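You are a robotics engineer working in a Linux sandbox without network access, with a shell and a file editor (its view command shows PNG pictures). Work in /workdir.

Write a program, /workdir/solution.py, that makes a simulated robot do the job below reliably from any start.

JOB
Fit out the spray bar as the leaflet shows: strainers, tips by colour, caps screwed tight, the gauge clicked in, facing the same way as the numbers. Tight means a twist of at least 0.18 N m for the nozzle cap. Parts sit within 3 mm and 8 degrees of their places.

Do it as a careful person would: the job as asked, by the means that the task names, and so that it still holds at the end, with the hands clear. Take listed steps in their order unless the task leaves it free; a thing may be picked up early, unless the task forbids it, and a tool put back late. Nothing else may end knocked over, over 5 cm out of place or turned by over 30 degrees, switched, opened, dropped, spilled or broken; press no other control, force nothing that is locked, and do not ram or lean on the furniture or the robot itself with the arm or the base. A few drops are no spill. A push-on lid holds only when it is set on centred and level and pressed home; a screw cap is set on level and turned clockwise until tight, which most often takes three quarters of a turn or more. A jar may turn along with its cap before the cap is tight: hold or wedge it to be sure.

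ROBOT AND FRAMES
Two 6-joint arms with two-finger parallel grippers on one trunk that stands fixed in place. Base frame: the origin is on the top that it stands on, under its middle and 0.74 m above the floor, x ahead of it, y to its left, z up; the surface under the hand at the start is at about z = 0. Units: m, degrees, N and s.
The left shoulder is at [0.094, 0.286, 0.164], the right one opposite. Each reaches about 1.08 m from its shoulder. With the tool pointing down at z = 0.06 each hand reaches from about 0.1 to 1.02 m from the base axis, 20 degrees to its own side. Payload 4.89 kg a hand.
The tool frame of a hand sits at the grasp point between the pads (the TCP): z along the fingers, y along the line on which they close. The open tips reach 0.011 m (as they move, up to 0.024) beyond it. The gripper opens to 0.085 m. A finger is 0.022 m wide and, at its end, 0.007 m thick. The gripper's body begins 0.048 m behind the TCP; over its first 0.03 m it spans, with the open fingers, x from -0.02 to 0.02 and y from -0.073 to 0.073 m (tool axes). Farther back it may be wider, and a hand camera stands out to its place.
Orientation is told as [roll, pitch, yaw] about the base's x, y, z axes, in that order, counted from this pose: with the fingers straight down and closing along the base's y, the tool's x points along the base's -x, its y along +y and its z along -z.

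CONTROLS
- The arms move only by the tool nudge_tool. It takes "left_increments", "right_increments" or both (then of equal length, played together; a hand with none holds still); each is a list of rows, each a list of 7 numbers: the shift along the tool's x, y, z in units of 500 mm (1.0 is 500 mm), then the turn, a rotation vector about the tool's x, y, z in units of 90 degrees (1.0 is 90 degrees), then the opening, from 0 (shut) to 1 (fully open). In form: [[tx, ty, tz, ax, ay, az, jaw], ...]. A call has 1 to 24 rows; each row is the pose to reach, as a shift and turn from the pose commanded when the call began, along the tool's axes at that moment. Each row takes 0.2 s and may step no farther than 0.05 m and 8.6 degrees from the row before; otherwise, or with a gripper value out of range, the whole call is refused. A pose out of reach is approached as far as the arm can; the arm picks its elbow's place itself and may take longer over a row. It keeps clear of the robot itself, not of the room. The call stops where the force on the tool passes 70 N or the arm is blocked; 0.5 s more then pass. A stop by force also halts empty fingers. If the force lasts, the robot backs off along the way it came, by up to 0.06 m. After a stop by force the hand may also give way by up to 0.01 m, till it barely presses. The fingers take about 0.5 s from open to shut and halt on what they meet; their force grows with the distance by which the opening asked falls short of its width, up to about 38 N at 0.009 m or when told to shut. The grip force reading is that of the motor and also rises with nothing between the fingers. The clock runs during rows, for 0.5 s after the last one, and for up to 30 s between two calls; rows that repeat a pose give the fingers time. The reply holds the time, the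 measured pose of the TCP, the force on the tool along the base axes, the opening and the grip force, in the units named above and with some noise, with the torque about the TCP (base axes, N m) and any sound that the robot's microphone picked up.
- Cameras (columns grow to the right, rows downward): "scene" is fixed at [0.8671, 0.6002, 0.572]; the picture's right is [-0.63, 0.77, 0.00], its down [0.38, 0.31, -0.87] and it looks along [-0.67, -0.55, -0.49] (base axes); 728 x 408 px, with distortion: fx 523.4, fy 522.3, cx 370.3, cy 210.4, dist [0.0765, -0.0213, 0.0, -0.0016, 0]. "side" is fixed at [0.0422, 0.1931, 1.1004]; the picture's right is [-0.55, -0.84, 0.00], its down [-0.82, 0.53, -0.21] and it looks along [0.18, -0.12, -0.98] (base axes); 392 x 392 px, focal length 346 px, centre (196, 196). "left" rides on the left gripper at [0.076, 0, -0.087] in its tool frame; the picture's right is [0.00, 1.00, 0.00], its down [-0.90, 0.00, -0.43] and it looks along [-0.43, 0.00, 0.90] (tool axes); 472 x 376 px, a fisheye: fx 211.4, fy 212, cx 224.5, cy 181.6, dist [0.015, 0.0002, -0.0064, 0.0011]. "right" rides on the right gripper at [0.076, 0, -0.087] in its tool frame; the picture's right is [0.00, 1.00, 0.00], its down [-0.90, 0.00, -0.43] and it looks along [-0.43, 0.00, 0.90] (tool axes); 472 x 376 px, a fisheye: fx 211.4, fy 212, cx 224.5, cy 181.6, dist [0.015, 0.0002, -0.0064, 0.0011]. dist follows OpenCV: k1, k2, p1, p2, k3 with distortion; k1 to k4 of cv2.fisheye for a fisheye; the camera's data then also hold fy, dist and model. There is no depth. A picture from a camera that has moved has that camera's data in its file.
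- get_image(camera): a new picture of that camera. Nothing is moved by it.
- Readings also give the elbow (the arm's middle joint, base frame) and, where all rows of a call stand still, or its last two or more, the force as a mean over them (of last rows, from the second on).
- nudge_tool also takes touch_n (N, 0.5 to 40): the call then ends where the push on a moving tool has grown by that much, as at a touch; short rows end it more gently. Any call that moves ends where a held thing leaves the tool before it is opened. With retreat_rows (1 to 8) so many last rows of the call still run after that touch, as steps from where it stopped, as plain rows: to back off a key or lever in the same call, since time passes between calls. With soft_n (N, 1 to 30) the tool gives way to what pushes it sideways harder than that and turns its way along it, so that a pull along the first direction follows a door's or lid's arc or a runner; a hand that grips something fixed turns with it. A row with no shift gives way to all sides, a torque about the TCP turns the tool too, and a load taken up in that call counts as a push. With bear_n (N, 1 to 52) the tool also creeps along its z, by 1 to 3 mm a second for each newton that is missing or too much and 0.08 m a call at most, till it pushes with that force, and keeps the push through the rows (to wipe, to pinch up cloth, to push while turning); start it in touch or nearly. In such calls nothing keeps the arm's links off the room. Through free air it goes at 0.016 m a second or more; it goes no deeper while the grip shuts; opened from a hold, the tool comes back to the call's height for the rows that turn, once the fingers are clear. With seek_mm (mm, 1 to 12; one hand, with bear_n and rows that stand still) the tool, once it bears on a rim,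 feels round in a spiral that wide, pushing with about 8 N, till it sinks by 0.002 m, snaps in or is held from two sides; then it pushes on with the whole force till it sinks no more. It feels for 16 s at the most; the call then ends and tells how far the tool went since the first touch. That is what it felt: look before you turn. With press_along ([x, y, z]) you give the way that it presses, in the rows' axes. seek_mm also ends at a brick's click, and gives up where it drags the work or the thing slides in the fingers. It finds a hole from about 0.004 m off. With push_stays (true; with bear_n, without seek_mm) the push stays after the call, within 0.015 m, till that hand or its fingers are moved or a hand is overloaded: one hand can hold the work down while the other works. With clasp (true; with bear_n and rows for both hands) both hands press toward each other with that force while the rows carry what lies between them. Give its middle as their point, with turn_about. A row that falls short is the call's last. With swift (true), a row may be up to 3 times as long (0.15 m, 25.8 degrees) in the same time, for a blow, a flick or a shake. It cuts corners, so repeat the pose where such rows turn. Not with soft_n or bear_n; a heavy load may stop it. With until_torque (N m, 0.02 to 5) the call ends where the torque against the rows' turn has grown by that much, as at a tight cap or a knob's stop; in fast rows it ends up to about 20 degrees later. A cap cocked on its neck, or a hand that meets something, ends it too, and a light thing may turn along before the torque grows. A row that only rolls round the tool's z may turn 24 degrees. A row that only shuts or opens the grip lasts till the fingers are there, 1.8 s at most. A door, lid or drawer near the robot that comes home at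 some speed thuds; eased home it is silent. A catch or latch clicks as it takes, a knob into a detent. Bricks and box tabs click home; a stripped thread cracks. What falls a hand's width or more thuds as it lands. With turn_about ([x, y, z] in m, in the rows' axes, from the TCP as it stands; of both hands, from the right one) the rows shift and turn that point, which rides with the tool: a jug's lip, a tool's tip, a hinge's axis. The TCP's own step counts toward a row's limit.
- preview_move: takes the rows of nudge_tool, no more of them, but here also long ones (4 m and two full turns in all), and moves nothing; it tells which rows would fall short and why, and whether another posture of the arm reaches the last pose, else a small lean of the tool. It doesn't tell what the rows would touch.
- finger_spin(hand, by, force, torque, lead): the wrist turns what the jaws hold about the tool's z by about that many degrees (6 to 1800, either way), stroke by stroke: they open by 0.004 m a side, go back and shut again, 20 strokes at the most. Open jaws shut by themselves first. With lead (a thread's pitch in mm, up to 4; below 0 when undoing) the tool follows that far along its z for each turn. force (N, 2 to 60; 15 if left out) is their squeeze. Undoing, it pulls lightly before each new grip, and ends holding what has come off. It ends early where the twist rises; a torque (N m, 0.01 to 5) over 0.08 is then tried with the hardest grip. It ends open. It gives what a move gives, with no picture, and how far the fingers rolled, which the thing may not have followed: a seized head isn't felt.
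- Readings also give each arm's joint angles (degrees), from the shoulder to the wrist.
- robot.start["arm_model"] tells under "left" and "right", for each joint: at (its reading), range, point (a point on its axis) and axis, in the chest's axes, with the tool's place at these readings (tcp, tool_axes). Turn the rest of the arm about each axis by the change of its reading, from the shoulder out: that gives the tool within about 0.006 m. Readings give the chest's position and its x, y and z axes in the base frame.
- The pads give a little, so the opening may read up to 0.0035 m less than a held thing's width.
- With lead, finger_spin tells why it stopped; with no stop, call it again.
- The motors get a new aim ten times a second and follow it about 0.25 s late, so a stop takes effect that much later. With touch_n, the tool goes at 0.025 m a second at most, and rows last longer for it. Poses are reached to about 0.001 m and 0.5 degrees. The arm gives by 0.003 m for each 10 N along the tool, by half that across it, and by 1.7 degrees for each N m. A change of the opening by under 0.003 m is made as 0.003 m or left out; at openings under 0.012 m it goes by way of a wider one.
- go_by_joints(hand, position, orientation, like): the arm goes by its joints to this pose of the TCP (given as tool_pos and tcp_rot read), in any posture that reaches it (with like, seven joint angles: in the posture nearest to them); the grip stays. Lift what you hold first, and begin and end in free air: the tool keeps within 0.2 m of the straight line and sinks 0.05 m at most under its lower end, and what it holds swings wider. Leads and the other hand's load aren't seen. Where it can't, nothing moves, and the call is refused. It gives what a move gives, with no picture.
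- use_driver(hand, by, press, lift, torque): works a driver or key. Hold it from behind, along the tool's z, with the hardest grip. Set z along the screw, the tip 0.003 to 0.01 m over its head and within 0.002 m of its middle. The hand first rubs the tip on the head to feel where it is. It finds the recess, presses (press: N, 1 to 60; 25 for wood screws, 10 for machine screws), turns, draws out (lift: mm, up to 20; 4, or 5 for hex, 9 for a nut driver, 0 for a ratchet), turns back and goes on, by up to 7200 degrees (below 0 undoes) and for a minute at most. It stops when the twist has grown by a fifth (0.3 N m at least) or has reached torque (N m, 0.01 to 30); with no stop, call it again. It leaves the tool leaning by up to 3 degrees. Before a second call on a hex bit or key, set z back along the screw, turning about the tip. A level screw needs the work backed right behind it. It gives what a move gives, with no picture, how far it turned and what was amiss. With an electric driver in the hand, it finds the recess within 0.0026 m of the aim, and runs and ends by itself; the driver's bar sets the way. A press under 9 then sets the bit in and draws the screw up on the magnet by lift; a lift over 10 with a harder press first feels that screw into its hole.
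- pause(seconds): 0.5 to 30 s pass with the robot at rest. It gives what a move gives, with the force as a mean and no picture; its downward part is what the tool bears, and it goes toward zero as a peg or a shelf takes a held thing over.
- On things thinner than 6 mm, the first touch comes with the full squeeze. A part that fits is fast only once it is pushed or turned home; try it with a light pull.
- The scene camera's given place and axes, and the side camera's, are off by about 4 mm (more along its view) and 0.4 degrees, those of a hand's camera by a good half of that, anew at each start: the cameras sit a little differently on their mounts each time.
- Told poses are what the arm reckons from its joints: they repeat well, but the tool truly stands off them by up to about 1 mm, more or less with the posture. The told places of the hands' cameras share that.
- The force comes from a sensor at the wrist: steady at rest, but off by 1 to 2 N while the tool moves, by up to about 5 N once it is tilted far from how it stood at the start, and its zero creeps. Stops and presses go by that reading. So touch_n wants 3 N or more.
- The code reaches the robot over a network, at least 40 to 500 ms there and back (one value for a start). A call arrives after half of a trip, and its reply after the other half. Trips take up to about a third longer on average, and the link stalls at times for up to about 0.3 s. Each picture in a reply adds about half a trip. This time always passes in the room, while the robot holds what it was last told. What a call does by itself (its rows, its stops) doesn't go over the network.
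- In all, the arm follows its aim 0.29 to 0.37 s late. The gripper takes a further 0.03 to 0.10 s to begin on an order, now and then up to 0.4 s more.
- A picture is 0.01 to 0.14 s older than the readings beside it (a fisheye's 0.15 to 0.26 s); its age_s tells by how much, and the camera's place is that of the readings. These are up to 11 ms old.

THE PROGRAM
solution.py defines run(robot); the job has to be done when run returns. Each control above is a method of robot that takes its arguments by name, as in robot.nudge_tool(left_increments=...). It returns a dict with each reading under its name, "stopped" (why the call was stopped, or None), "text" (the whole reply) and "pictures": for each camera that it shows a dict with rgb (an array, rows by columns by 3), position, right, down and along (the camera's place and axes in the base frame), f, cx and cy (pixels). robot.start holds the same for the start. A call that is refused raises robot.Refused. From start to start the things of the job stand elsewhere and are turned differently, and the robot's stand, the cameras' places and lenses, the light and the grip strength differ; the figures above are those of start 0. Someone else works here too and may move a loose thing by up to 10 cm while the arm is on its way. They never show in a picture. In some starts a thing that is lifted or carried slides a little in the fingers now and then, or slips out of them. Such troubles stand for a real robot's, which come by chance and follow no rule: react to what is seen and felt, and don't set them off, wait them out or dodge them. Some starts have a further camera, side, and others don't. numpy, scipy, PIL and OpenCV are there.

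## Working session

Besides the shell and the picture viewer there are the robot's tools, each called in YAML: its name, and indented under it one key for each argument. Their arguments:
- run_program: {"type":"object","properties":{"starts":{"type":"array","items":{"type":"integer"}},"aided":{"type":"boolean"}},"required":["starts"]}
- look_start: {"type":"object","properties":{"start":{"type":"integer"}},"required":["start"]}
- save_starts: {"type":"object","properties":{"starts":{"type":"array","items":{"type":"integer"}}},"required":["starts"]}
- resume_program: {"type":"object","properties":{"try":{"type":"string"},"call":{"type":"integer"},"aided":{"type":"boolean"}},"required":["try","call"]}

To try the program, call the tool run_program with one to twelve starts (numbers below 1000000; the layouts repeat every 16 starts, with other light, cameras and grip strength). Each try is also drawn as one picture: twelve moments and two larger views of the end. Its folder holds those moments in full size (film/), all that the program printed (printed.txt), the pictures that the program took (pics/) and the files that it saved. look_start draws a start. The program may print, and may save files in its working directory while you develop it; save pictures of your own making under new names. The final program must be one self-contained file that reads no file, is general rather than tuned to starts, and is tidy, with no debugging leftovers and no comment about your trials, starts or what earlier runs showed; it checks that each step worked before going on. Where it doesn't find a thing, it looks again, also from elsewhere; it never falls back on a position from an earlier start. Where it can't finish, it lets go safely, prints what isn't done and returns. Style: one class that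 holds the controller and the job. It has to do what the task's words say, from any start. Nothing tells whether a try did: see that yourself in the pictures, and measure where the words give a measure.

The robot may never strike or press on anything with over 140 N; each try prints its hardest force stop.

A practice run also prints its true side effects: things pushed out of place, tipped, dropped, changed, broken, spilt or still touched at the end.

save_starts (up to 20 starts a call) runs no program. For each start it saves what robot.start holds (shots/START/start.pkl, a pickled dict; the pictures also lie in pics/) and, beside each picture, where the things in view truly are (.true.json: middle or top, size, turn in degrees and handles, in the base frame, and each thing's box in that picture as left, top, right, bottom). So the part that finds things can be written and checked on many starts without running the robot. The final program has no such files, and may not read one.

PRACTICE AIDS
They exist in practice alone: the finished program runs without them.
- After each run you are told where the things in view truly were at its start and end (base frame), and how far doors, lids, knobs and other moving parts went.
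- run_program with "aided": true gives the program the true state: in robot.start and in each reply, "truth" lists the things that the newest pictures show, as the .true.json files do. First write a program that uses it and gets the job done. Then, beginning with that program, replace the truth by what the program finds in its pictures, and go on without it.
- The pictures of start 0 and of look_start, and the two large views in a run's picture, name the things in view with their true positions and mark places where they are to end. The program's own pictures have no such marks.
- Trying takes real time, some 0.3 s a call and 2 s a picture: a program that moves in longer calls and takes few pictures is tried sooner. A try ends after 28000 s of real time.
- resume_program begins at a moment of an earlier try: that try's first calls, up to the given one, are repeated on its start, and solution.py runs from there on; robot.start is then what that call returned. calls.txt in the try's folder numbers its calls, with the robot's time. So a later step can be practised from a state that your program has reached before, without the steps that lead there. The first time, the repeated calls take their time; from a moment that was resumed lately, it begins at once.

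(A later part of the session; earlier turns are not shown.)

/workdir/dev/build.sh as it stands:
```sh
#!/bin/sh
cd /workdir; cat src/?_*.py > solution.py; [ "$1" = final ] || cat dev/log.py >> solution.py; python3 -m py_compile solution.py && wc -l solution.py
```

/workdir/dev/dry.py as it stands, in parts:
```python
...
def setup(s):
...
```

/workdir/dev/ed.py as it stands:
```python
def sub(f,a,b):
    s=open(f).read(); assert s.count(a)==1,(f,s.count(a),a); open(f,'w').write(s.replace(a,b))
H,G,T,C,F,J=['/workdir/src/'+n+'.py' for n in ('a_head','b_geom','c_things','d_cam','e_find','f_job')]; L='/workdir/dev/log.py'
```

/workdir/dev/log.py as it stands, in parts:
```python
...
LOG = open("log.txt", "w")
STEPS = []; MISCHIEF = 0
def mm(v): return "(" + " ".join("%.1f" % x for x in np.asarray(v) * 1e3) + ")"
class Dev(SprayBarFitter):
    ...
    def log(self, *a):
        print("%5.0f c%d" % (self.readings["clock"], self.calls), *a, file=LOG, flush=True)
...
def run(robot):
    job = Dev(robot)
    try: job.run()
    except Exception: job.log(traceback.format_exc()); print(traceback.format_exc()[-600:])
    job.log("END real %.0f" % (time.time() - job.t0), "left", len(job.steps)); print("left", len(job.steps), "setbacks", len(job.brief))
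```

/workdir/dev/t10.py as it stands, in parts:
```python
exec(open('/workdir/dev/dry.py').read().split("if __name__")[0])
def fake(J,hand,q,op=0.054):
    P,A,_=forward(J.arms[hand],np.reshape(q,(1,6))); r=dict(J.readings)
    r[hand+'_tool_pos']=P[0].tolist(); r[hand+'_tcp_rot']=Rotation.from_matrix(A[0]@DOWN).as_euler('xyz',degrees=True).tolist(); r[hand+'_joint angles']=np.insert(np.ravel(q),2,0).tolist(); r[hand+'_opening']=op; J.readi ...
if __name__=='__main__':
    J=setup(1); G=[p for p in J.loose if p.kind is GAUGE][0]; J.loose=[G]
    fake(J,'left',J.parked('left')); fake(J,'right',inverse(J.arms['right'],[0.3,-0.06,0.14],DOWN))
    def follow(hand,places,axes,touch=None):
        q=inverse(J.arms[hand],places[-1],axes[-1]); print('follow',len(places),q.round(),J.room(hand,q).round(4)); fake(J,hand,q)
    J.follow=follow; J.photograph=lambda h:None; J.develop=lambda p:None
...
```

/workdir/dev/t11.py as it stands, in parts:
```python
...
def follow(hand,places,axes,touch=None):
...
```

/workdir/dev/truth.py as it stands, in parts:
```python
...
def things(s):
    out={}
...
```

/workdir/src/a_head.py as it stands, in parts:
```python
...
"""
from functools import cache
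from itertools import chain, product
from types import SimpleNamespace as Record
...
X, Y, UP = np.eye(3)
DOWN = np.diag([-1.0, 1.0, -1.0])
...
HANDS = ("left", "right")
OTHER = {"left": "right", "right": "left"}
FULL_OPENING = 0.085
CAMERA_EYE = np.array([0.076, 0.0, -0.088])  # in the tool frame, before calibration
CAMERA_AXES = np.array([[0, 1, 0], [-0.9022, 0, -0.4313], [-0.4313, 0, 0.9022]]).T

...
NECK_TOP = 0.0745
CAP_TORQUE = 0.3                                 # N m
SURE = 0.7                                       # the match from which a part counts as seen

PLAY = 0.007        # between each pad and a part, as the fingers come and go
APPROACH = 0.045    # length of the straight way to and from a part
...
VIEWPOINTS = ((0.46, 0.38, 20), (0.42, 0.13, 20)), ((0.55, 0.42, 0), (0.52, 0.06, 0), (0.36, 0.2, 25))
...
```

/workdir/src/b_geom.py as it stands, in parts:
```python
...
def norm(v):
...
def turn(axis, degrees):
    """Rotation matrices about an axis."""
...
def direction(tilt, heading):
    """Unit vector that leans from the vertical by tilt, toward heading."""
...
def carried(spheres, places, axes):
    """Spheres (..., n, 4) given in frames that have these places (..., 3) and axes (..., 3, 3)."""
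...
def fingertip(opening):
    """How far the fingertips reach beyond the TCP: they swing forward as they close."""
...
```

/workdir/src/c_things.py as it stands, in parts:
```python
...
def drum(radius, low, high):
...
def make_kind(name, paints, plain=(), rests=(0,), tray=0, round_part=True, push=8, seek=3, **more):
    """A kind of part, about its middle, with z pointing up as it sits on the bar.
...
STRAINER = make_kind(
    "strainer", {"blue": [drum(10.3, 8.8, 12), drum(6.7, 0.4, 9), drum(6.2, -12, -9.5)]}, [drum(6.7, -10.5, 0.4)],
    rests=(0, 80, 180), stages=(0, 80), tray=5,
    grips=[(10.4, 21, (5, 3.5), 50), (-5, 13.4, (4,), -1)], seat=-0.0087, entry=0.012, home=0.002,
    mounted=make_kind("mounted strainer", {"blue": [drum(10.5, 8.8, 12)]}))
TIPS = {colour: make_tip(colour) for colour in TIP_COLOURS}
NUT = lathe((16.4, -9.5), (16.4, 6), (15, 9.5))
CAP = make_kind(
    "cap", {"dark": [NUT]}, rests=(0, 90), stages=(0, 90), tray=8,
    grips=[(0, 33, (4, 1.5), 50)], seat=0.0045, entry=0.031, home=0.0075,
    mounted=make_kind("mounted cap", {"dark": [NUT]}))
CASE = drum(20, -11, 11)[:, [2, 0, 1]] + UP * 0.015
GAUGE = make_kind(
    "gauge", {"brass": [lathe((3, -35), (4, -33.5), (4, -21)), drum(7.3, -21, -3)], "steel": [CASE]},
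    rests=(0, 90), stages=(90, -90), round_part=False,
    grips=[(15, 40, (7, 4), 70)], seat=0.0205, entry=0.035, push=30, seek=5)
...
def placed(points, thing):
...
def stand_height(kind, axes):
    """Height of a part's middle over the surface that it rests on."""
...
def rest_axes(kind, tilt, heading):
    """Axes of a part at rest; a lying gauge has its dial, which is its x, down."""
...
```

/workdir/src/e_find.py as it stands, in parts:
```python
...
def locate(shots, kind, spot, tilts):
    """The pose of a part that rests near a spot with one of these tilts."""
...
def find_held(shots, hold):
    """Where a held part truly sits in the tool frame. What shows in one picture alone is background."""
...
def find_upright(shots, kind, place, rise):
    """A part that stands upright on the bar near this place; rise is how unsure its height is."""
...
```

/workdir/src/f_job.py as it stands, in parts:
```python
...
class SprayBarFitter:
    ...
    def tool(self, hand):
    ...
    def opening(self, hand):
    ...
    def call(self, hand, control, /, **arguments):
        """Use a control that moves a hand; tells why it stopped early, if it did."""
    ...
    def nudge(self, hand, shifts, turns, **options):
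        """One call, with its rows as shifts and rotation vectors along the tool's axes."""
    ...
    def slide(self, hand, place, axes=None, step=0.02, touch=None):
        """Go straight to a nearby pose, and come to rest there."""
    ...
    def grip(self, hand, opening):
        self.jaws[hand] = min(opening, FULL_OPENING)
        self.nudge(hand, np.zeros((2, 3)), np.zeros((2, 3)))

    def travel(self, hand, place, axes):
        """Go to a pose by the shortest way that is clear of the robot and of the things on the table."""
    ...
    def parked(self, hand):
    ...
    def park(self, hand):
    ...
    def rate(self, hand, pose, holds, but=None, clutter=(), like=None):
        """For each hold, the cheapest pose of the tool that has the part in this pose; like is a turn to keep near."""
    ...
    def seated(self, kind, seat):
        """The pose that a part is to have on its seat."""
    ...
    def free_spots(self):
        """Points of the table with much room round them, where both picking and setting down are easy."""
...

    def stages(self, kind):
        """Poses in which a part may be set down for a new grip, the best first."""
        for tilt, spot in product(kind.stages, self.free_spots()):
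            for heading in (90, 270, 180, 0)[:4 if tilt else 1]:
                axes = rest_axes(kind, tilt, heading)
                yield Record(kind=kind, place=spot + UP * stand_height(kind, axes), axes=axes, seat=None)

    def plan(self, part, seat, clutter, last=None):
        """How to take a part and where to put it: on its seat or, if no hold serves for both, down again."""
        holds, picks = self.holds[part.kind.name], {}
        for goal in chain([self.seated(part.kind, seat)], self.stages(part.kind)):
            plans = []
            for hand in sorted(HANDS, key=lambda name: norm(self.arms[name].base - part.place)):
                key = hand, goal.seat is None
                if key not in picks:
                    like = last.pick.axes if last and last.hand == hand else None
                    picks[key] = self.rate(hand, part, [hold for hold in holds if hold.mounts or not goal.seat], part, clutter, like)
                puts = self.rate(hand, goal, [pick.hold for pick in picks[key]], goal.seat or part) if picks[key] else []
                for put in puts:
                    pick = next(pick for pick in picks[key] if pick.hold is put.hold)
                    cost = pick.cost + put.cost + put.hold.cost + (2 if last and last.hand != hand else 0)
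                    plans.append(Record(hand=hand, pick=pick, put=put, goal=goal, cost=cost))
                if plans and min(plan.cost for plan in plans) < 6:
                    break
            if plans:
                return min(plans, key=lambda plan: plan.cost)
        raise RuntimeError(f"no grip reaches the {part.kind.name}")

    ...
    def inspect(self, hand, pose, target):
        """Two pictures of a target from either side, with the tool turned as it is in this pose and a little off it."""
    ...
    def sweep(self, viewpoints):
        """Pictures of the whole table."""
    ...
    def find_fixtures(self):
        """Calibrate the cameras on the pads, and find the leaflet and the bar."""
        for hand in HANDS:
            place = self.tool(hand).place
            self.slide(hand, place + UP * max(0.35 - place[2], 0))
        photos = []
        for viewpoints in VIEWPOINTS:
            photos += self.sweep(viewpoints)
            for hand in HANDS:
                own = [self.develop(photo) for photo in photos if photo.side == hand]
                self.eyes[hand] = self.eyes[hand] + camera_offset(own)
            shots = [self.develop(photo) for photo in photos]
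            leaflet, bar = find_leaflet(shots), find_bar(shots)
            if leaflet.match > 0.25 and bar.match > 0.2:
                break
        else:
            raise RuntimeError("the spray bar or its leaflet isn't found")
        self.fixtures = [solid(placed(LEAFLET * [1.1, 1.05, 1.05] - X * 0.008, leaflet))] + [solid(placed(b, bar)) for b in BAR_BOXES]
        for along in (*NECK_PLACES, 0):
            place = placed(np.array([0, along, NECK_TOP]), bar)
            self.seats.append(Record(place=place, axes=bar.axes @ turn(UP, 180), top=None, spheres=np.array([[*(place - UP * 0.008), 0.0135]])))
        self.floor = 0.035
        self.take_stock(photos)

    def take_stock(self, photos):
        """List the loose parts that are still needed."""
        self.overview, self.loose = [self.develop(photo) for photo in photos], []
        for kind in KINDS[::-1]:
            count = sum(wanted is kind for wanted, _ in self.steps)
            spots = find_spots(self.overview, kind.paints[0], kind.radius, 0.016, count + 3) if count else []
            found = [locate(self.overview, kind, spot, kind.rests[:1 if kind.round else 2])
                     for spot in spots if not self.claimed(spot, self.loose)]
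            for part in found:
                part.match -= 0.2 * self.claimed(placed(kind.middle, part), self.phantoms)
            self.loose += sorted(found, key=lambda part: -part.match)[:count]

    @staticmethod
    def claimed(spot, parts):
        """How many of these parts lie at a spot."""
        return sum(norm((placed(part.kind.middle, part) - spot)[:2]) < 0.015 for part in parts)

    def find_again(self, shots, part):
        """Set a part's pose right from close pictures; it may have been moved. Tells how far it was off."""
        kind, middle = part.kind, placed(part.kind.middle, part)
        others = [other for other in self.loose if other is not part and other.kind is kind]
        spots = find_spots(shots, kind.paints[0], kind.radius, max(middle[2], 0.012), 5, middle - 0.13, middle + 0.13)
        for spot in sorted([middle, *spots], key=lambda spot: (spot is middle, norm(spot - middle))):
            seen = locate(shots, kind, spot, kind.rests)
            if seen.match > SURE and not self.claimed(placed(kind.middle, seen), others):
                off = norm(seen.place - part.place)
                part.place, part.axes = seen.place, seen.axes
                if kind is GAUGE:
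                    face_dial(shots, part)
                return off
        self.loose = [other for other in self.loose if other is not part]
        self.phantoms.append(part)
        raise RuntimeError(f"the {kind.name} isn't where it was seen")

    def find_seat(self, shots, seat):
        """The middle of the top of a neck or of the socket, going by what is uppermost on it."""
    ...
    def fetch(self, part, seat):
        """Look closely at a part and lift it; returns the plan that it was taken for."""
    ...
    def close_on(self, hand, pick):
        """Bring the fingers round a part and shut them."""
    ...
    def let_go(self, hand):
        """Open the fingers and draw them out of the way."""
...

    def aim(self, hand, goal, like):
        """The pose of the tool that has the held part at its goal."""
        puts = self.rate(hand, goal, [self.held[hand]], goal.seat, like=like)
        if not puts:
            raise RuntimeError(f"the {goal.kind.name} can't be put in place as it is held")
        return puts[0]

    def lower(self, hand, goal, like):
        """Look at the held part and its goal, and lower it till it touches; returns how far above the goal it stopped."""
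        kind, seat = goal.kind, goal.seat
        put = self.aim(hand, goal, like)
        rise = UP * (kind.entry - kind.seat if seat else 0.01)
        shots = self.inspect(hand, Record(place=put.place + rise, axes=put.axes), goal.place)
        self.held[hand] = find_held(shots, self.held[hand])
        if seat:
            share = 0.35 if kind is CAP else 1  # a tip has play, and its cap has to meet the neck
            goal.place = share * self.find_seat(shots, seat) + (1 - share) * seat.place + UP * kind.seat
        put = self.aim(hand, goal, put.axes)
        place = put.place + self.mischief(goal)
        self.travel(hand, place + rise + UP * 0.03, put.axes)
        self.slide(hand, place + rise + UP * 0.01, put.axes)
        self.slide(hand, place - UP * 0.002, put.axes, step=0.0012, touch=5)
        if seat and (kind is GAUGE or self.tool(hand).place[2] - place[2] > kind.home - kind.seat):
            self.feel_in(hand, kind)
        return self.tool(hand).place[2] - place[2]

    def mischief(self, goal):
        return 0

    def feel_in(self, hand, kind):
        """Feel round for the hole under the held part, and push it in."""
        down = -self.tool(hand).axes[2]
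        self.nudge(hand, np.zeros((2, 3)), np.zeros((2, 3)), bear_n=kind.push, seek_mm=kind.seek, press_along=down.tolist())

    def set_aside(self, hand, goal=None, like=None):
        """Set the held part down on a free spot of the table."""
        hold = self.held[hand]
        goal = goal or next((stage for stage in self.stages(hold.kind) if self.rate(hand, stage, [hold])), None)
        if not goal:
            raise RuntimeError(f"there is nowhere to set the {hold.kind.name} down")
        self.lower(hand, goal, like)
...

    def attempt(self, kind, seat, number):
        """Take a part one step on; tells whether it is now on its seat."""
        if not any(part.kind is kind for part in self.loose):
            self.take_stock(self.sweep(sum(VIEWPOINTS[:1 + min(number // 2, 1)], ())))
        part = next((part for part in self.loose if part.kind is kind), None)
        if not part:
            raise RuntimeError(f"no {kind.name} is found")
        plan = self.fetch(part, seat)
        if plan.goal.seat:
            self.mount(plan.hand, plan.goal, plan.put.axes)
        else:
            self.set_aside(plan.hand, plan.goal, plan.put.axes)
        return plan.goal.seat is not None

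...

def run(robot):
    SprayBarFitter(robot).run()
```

```bash
cd /workdir && cp -r src src_013 && python3 - <<'E'
exec(open('dev/ed.py').read())
sub(T,'mounted=make_kind("mounted cap", {"dark": [NUT]}))','mounted=make_kind("mounted cap", {"dark": [NUT]}, [drum(7, 9.5, 16)]))')
sub(H,'''CAP_TORQUE = 0.3                                 # N m
''','''CAP_TORQUE = 0.3                                 # N m
THREAD_PITCH = 1.5                               # mm
''')
s=open(J).read()
a=s.index("    def stages(self, kind):"); b=s.index("    def plan(self")
s=s[:a]+'''    def stages(self, kind, hold=None):
        """Poses in which a part may be set down, the best for a new grip first; last of all, just as it is held."""
        stances = [(rest_axes(kind, tilt, 0), 0) for tilt in kind.stages]
        if hold:
            stances.append((DOWN @ hold.axes, fingertip(0) - hold.place[2] + 0.003))
        for (stance, least), spot in product(stances, self.free_spots()):
            for heading in (90, 270, 180, 0)[:1 if kind.round and stance[2, 2] == 1 else 4]:
                place = spot + UP * max(stand_height(kind, stance), least)
                yield Record(kind=kind, place=place, axes=turn(UP, heading) @ stance, seat=None, tries=0)

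'''+s[b:]
a=s.index("    def aim(self, hand"); b=s.index("def run(robot):")
s=s[:a]+'''    def aim(self, hand, goal, like):
        """The pose of the tool that has the held part at its goal."""
        for put in self.rate(hand, goal, [self.held[hand]], goal.seat, like=like):
            return put
        raise RuntimeError(f"the {goal.kind.name} can't be put in place as it is held")

    def lower(self, hand, put, rise):
        """Lower the held part till it touches, slowly over the last rise; returns how far above its goal it is."""
        self.travel(hand, put.place + UP * (rise + 0.03), put.axes)
        self.slide(hand, put.place + UP * (rise + 0.01), put.axes)
        self.slide(hand, put.place - UP * 0.002, put.axes, step=0.0012, touch=5)
        return self.tool(hand).place[2] - put.place[2]

    def set_aside(self, hand, planned=(), like=None):
        """Set the held part down on a free spot of the table."""
        hold = self.held[hand]
        for goal in chain(planned, self.stages(hold.kind, hold)):
            for put in self.rate(hand, goal, [hold], like=like):
                self.lower(hand, put, 0)
                self.loose.insert(0, goal)
                return self.let_go(hand)
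        raise RuntimeError(f"there is nowhere to set the {hold.kind.name} down")

    def insert(self, hand, goal, like):
        """Look at the held part and its seat, bring it home there, and let go."""
        kind, seat = goal.kind, goal.seat
        put, rise, slack = self.aim(hand, goal, like), kind.entry - kind.seat, kind.home - kind.seat
        shots = self.inspect(hand, Record(place=put.place + UP * rise, axes=put.axes), goal.place)
        self.held[hand], seat.doubtful = find_held(shots, self.held[hand]), kind is not GAUGE
        share = 0.35 if kind is CAP else 1  # a tip has play, and its cap has to meet the neck
        goal.place = share * self.find_seat(shots, seat) + (1 - share) * seat.place + UP * kind.seat
        put = self.aim(hand, goal, put.axes)
        if self.lower(hand, put, rise) > slack or kind is GAUGE:
            self.feel_in(hand, kind)
        if not (self.holds_fast(hand) if kind is GAUGE else self.tool(hand).place[2] - put.place[2] < slack):
            raise RuntimeError(f"the {kind.name} doesn't go in")
        self.let_go(hand)

    def feel_in(self, hand, kind):
        """Feel round for the hole under the held part, and push it in."""
        down = -self.tool(hand).axes[2]
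        self.nudge(hand, STILL, STILL, bear_n=kind.push, seek_mm=kind.seek, press_along=down.tolist())

    def holds_fast(self, hand):
        """Whether the gauge was heard to click in, or else withstands a light pull."""
        if "snap" in self.readings["text"]:
            return True
        return self.slide(hand, self.tool(hand).place + UP * 0.005, step=0.0005, touch=5)

    def reach_over(self, goal):
        """A hand, the nearer one if it can, and its pose for gripping a part on its seat; a cap from straight above."""
        holds = [hold for hold in self.holds[goal.kind.name]
                 if hold.mounts and hold.cost == 0 and (hold.lean == 0 or goal.kind is not CAP)]
        for hand in sorted(HANDS, key=lambda name: norm(self.tool(name).place - goal.place)):
            picks = self.rate(hand, goal, holds, goal.seat, like=self.tool(hand).axes)
            if picks:
                self.park(OTHER[hand])
                return hand, min(picks, key=lambda pick: pick.cost)
        raise RuntimeError(f"the place of the {goal.kind.name} is out of reach")

    def is_seated(self, goal):
        """Look whether a part sits upright on its seat."""
        hand, pick = self.reach_over(goal)
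        self.jaws[hand] = pick.hold.width + 2 * PLAY
        shots = self.inspect(hand, pick, goal.place)
        seen = find_upright(shots, goal.kind.mounted, goal.place, 0.0007 if goal.kind is CAP else 0.003)
        return seen.match > SURE and norm((seen.place - goal.place) / [0.003, 0.003, 0.0045]) < 1

    def spin(self, hand, by, torque):
        """Screw or unscrew; tells how far the fingers rolled, and whether the twist rose to that torque."""
        stop = self.call(hand, "finger_spin", hand=hand, by=by, force=20, torque=torque, lead=THREAD_PITCH * np.sign(by))
        self.jaws[hand] = self.opening(hand)
        return abs(self.readings["fingers rolled"]), "torque asked" in (stop or "")

    def tighten(self, goal):
        """Screw down a cap that is set on its neck. One that binds early is cocked, and is taken off again."""
        hand, pick = self.reach_over(goal)
        self.close_on(hand, pick)
        turned = 0
        for _ in range(3):
            rolled, tight = self.spin(hand, 720, CAP_TORQUE)
            turned += rolled
            if tight:
                break
        if tight and turned > 540:
            return self.let_go(hand)
        self.spin(hand, -1440, 3 * CAP_TORQUE)
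        self.grip(hand, 0)
        self.held[hand] = pick.hold
        raise RuntimeError("the cap doesn't screw down")

    def back_off(self):
        """After a setback: set down what is held, and draw the hands up."""
        for hand in HANDS:
            if self.held[hand]:
                place = self.tool(hand).place
                self.slide(hand, place + UP * np.clip(0.16 - place[2], 0, APPROACH), step=0.005)
                self.set_aside(hand)
            elif self.tool(hand).place[2] < 0.13:
                self.let_go(hand)

    # ------------------------------------------------------------ the job

    def choose(self, kind, thorough):
        """The part to take next. The table is surveyed anew if one is missing or none has served."""
        def listed():
            return sorted((part for part in self.loose if part.kind is kind), key=lambda part: part.tries // 2)

        if len(listed()) < self.needed(kind) or listed()[0].tries > 3:
            self.phantoms += [part for part in listed() if part.tries > 3]
            self.take_stock(self.sweep(sum(VIEWPOINTS[:1 + thorough], ())))
        for part in listed():
            part.tries += 1
            return part
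        raise RuntimeError(f"no {kind.name} is found")

    def attempt(self, kind, seat, number):
        """Take a part one step on; tells whether it is now fitted."""
        goal = self.seated(kind, seat)
        if not (seat.doubtful and self.is_seated(goal)):
            plan = self.fetch(self.choose(kind, number > 2), seat)
            if not plan.goal.seat:
                self.set_aside(plan.hand, [plan.goal], plan.put.axes)
                return False
            self.insert(plan.hand, plan.goal, plan.put.axes)
            goal = self.seated(kind, seat)
            if kind is not GAUGE and not self.is_seated(goal):
                raise RuntimeError(f"the {kind.name} isn't seated")
        if kind is CAP:
            self.tighten(goal)
        seat.top, seat.doubtful = kind, False
        seat.spheres = np.vstack([seat.spheres, carried(kind.spheres, goal.place, goal.axes)])
        return True

    def fit(self, kind, seat):
        self.shunned = []
        for number in range(12):
            try:
                if self.shunned:
                    self.back_off()
                if self.attempt(kind, seat, number):
                    return
            except (RuntimeError, self.robot.Refused) as setback:
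                self.setback(setback)
                self.shunned.append(self.course)
        raise RuntimeError(f"the {kind.name} could not be fitted")

    def setback(self, why):
        print("Trying again:", why)

    def withdraw(self):
        """Leave nothing in the hands, and take them clear of the work."""
        for action in (self.back_off, self.back_off, *[partial(self.park, hand) for hand in HANDS]):
            with suppress(RuntimeError, self.robot.Refused):
                action()

    def run(self):
        try:
            self.find_fixtures()
            while self.steps:
                kind, neck = self.steps[0]
                self.fit(kind, self.seats[neck])
                self.steps.pop(0)
        except (RuntimeError, self.robot.Refused) as failure:
            undone = [kind.name if kind is GAUGE else f"{kind.name} {neck + 1}" for kind, neck in self.steps]
            print(f"Stopped: {failure}. Not done: {', '.join(undone)}.")
        finally:
            self.withdraw()


'''+s[b:]
open(J,'w').write(s)
sub(J,"self.nudge(hand, np.zeros((2, 3)), np.zeros((2, 3)))","self.nudge(hand, STILL, STILL)")
sub(H,"from functools import cache\n","from contextlib import suppress\nfrom functools import cache, partial\n")
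sub(H,"FULL_OPENING = 0.085\n","FULL_OPENING = 0.085\nSTILL = np.zeros((2, 3))  # shifts or turns of rows that don't move\n")
sub(J,'''            self.seats.append(Record(place=place, axes=bar.axes @ turn(UP, 180), top=None, spheres=np.array([[*(place - UP * 0.008), 0.0135]])))''',
'''            self.seats.append(Record(place=place, axes=bar.axes @ turn(UP, 180), top=None, doubtful=False,
                                     spheres=np.array([[*(place - UP * 0.008), 0.0135]])))''')
sub(J,"count = sum(wanted is kind for wanted, _ in self.steps)","count = self.needed(kind)")
sub(J,'''                part.match -= 0.2 * self.claimed(placed(kind.middle, part), self.phantoms)
''','''                part.match -= 0.2 * self.claimed(placed(kind.middle, part), self.phantoms)
                part.tries = 0
''')
sub(J,'''    @staticmethod
    def claimed''','''    def needed(self, kind):
        return sum(wanted is kind for wanted, _ in self.steps)

    @staticmethod
    def claimed''')
sub(J,'''            seen = locate(shots, kind, spot, kind.rests)
''','''            seen = locate(shots, kind, spot, kind.rests)
            if 0.55 < seen.match < 0.88:
                seen = max(seen, locate(shots, kind, placed(kind.middle, seen), kind.rests), key=lambda fit: fit.match)
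''')
# dev log
s=open(L).read()
a=s.index("    def lower(self"); b=s.index("    def feel_in")
s=s[:a]+'''    def lower(self, hand, put, rise):
        if rise and MISCHIEF and not self.shunned: put.place = put.place + direction(90, np.random.uniform(0, 360)) * MISCHIEF
        r = super().lower(hand, put, rise); self.log("  lowered short %.1f" % (r * 1e3), "F", self.readings[hand + "_wrist_force"]); return r
    def spin(self, hand, by, torque):
        r = super().spin(hand, by, torque); self.log("  spun", by, r, mm(self.tool(hand).place))
        if FAULT == "cock" and by > 0 and not self.shunned: return 100, True
        return r
    def insert(self, hand, goal, like):
        if FAULT == "drop" and len(self.shunned) < 1:
            rng = np.random.default_rng(int(self.readings["clock"] * 1000)); follow = self.follow; left = [rng.integers(2, 14)]
            def broken(hand, places, axes, touch=None):
                n = min(left[0], max(len(places) - 4, 1)); follow(hand, places[:n], axes[:n]); self.held[hand] = None
                self.log("  DROP at", mm(self.tool(hand).place)); self.grip(hand, self.opening(hand) + 0.008); self.robot.pause(seconds=1.0); raise RuntimeError("dropped for a test")
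            self.follow = broken
            try: super().insert(hand, goal, like)
            finally: del self.follow
        super().insert(hand, goal, like)
'''+s[b:]
a=s.index("    def mischief"); b=s.index("    def attempt")
s=s[:a]+s[b:]
s=s.replace("STEPS = []; MISCHIEF = 0","STEPS = []; MISCHIEF = 0; FAULT = ''")
s=s.replace('''    job.log("END real''','''    job.log("END real''')
open(L,'w').write(s)
E
dev/build.sh; cat dev/dry.py | head -40; cat dev/t11.py
```

```text
1439 solution.py
exec(open('/workdir/dev/offl.py').read())
from truth import things
def truth_part(t):
    n=t['name']; kind={'nozzle strainer':STRAINER,'spray tip':TIPS['red'],'nozzle cap':CAP,'pressure gauge':GAUGE}.get(n)
    if not kind: return None
    tl=t['tilt'] if t['tilt']>3 else 0
    ax=turn(UP,t['yaw']-90)@turn(Y,tl)
    if kind is GAUGE and tl==0: ax=turn(UP,t['yaw']-90)
    c=np.array(t['centre'],float); c[2]=max(c[2]-0.0005,stand_height(kind,ax))
    return Record(kind=kind,place=c,axes=ax,tilt=tl)
def setup(s):
    offs,lf,bar=pickle.load(open(f'data/s{s}/scene.pk','rb'))
    shots=[mk(ld(f'data/s{s}/{h}{k}.pkl'),h,offs[h]) for h in HANDS for k in (0,1)]
    bar=find_bar(shots)
    J=SprayBarFitter(Record(start=st)); J.floor=0.035
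    J.overview=[mk(ld(f'data/s{s}/{h}{k}.pkl'),h,offs[h],scene_solids(lf,bar)) for h in HANDS for k in (0,1)]
    J.fixtures=[solid(placed(LEAFLET*[1.1,1.05,1.05]-X*0.008,lf))]+[solid(placed(b,bar)) for b in BAR_BOXES]
    for y in NECK_PLACES+(0,):
        p=placed(np.array([0,y,NECK_TOP]),bar); J.seats.append(Record(place=p,axes=bar.axes@turn(UP,180),spheres=np.array([[*(p-UP*0.008),0.0135]])))
    J.loose=[p for p in map(truth_part,things(s)) if p]
    if s==6:
        for p in J.loose:
            if p.kind is GAUGE: p.axes=p.axes@turn(UP,180)
    return J
def desc(pl):
    h=pl.pick.hold
    return f"{pl.hand[0]} c{pl.cost:.1f}({pl.pick.cost:.1f},{pl.put.cost:.1f},{h.cost:.1f}) lean{h.lean} w{h.width*1e3:.0f} tilt{angle(pl.pick.axes[:,2],-UP):.0f}>{angle(pl.put.axes[:,2],-UP):.0f}"+('' if pl.goal.seat else f" STAGE {pl.goal.place.round(2)} t{angle(pl.goal.axes[:,2],UP):.0f}")
if __name__=='__main__':
  for s in map(int,sys.argv[1:]):
    t0=time.time(); J=setup(s); print('==',s,'setup %.1f'%(time.time()-t0),J.seats[4].place.round(3),np.array(J.free_spots())[:,:2].round(2).tolist()); t0=time.time(); n={}
    for kind in (STRAINER,TIPS['red'],CAP,GAUGE):
        for i,p in enumerate([p for p in J.loose if p.kind is kind]):
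            seat=J.seats[4 if kind is GAUGE else i]; t1=time.time()
            try:
                pl=J.plan(p,seat,find_clutter(J.overview,p,0.004)); d=desc(pl)
                if pl.cost>2.5 or kind is GAUGE: print('  ',kind.name,(p.place*1e3).round().astype(int),p.tilt,d,'%.1fs'%(time.time()-t1))
            except RuntimeError as e: print('  FAIL',kind.name,p.place,p.tilt,e)
            J.loose=[q for q in J.loose if q is not p]; seat.spheres=np.vstack([seat.spheres,carried(kind.spheres,seat.place+UP*kind.seat,np.eye(3))])
    print('   t',round(time.time()-t0,1))
exec(open('/workdir/dev/t10.py').read().split("if __name__")[0].replace("exec(open('/workdir/dev/dry.py').read().split(\"","").split("def fake")[0]*0+open('/workdir/dev/dry.py').read().split("if __name__")[0])
exec("def fake"+open('/workdir/dev/t10.py').read().split("def fake")[1].split("if __name__")[0])
J=setup(1); G=[p for p in J.loose if p.kind is GAUGE][0]; J.loose=[G]
fake(J,'left',J.parked('left')); fake(J,'right',inverse(J.arms['right'],[0.3,-0.06,0.14],DOWN))
def follow(hand,places,axes,touch=None):
    q=inverse(J.arms[hand],places[-1],axes[-1]); print('follow',len(places),q.round(),J.room(hand,q).round(4)); fake(J,hand,q)
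J.follow=follow; J.photograph=lambda h:None; J.develop=lambda p:None
pl=J.plan(G,J.seats[4],find_clutter(J.overview,G,0.006)); print(desc(pl),G.place)
R=J.room
def room(h,j):
    r=R(h,j)
    if len(j)>1 and len(j)<100: print('  room',len(j),r[0].round(4),r[-1].round(4),r.min().round(4),r.argmin(),j[0].round(),j[-1].round())
    return r
J.room=room
try: J.inspect('right',pl.pick,G.place)
except RuntimeError as e: print(e)
q=np.linspace([13,10,122,119,117,117],[9,20,110,118,118,113],9).astype(float)
shape=hand_spheres(0.054); room,mv=J.robot_room('right',q,shape,J.arm_body('left',J.joints('left')))
print(room.round(3)); g=J.thing_gaps(mv); print(g.min(1).round(3),g.argmin(1),len(shape)); print((mv[...,2]-mv[...,3]).min(1).round(3))
k=g.min(1).argmin(); s=mv[k,g[k].argmin()]; print(s.round(3),[(depth_outside(f,s[:3])-s[3]).round(3) for f in J.fixtures],[s.place.round(3) for s in J.seats])
print(forward(J.arms['right'],q)[0].round(3))
```

```bash
cd /workdir && python3 - <<'E'
exec(open('dev/ed.py').read())
sub(J,'''        self.held[hand] = None
        self.grip(hand, self.opening(hand) + 2 * PLAY)
        tool''','''        self.held[hand] = None
        if not self.jaws[hand]:
            self.grip(hand, self.opening(hand) + 2 * PLAY)
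        tool''')
sub(J,'''            if self.held[hand]:
                place = self.tool(hand).place
                self.slide(hand, place + UP * np.clip(0.16 - place[2], 0, APPROACH), step=0.005)
                self.set_aside(hand)
            elif self.tool(hand).place[2] < 0.13:
                self.let_go(hand)
''','''            place = self.tool(hand).place
            low = place[2] < 0.15
            stuck = low and self.held[hand] and self.slide(hand, place + UP * APPROACH, step=0.002, touch=8)
            if self.held[hand] and not stuck:
                self.set_aside(hand)
            elif low:
                self.let_go(hand)
''')
sub(L,'''if FAULT == "cock" and by > 0 and not self.shunned: return 100, True''','''if FAULT and by > 0 and len(self.steps) == 5 and not self.shunned and not r[1] and RNG.random() < 0.4: self.log("  COCK"); return 100, True''')
sub(L,'''if FAULT == "drop" and len(self.shunned) < 1:
            rng = np.random.default_rng(int(self.readings["clock"] * 1000)); follow = self.follow; left = [rng.integers(2, 14)]''','''if FAULT and len(self.shunned) < 1 and RNG.random() < FAULT:
            follow = self.follow; left = [RNG.integers(1, 12)]''')
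sub(L,"FAULT = ''","FAULT = 0.25; RNG = np.random.default_rng()")
E
dev/build.sh; cat > dev/t22.py <<'E'
# dry check of the new planning pieces
exec(open('/workdir/dev/dry.py').read().split("if __name__")[0])
exec("def fake"+open('/workdir/dev/t10.py').read().split("def fake")[1].split("if __name__")[0])
for s in map(int,sys.argv[1:]):
    J=setup(s); J.park=lambda h:None
    fake(J,'left',J.parked('left')); fake(J,'right',J.parked('right'))
    o=[]
    for kind in (STRAINER,TIPS['red'],CAP):
        for i in (0,3):
            t=time.time(); h,p=J.reach_over(J.seated(kind,J.seats[i])); o.append('%s%d %.1f'%(h[0],p.hold.lean,p.cost))
    bad=0
    for kind in (STRAINER,TIPS['red'],CAP,GAUGE):
        for hold in J.holds[kind.name][::23]:
            hold=Record(**{**vars(hold),'axes':turn(Y,17)@hold.axes})
            for h in HANDS:
                if not any(J.rate(h,g,[hold]) for g in list(J.stages(kind,hold))[::-1]): bad+=1
    print(s,o,'bad',bad)
E
export OMP_NUM_THREADS=1; timeout 500 python3 dev/t22.py 1 2 > v/o1.txt 2>&1 & timeout 500 python3 dev/t22.py 4 7 > v/o2.txt 2>&1; wait; cat v/o1.txt v/o2.txt
```

```text
1441 solution.py
1 ['l10 0.2', 'r0 0.0', 'l10 0.2', 'r0 0.0', 'l0 0.2', 'r0 0.0'] bad 0
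2 ['l0 0.0', 'r10 0.4', 'l0 0.0', 'r10 0.4', 'l0 0.0', 'r0 0.7'] bad 0
4 ['l0 0.0', 'r0 0.1', 'l0 0.0', 'r0 0.0', 'l0 0.0', 'r0 0.1'] bad 0
7 ['r0 0.0', 'r10 0.4', 'r0 0.0', 'r10 0.3', 'r0 0.0', 'r0 0.8'] bad 0
```

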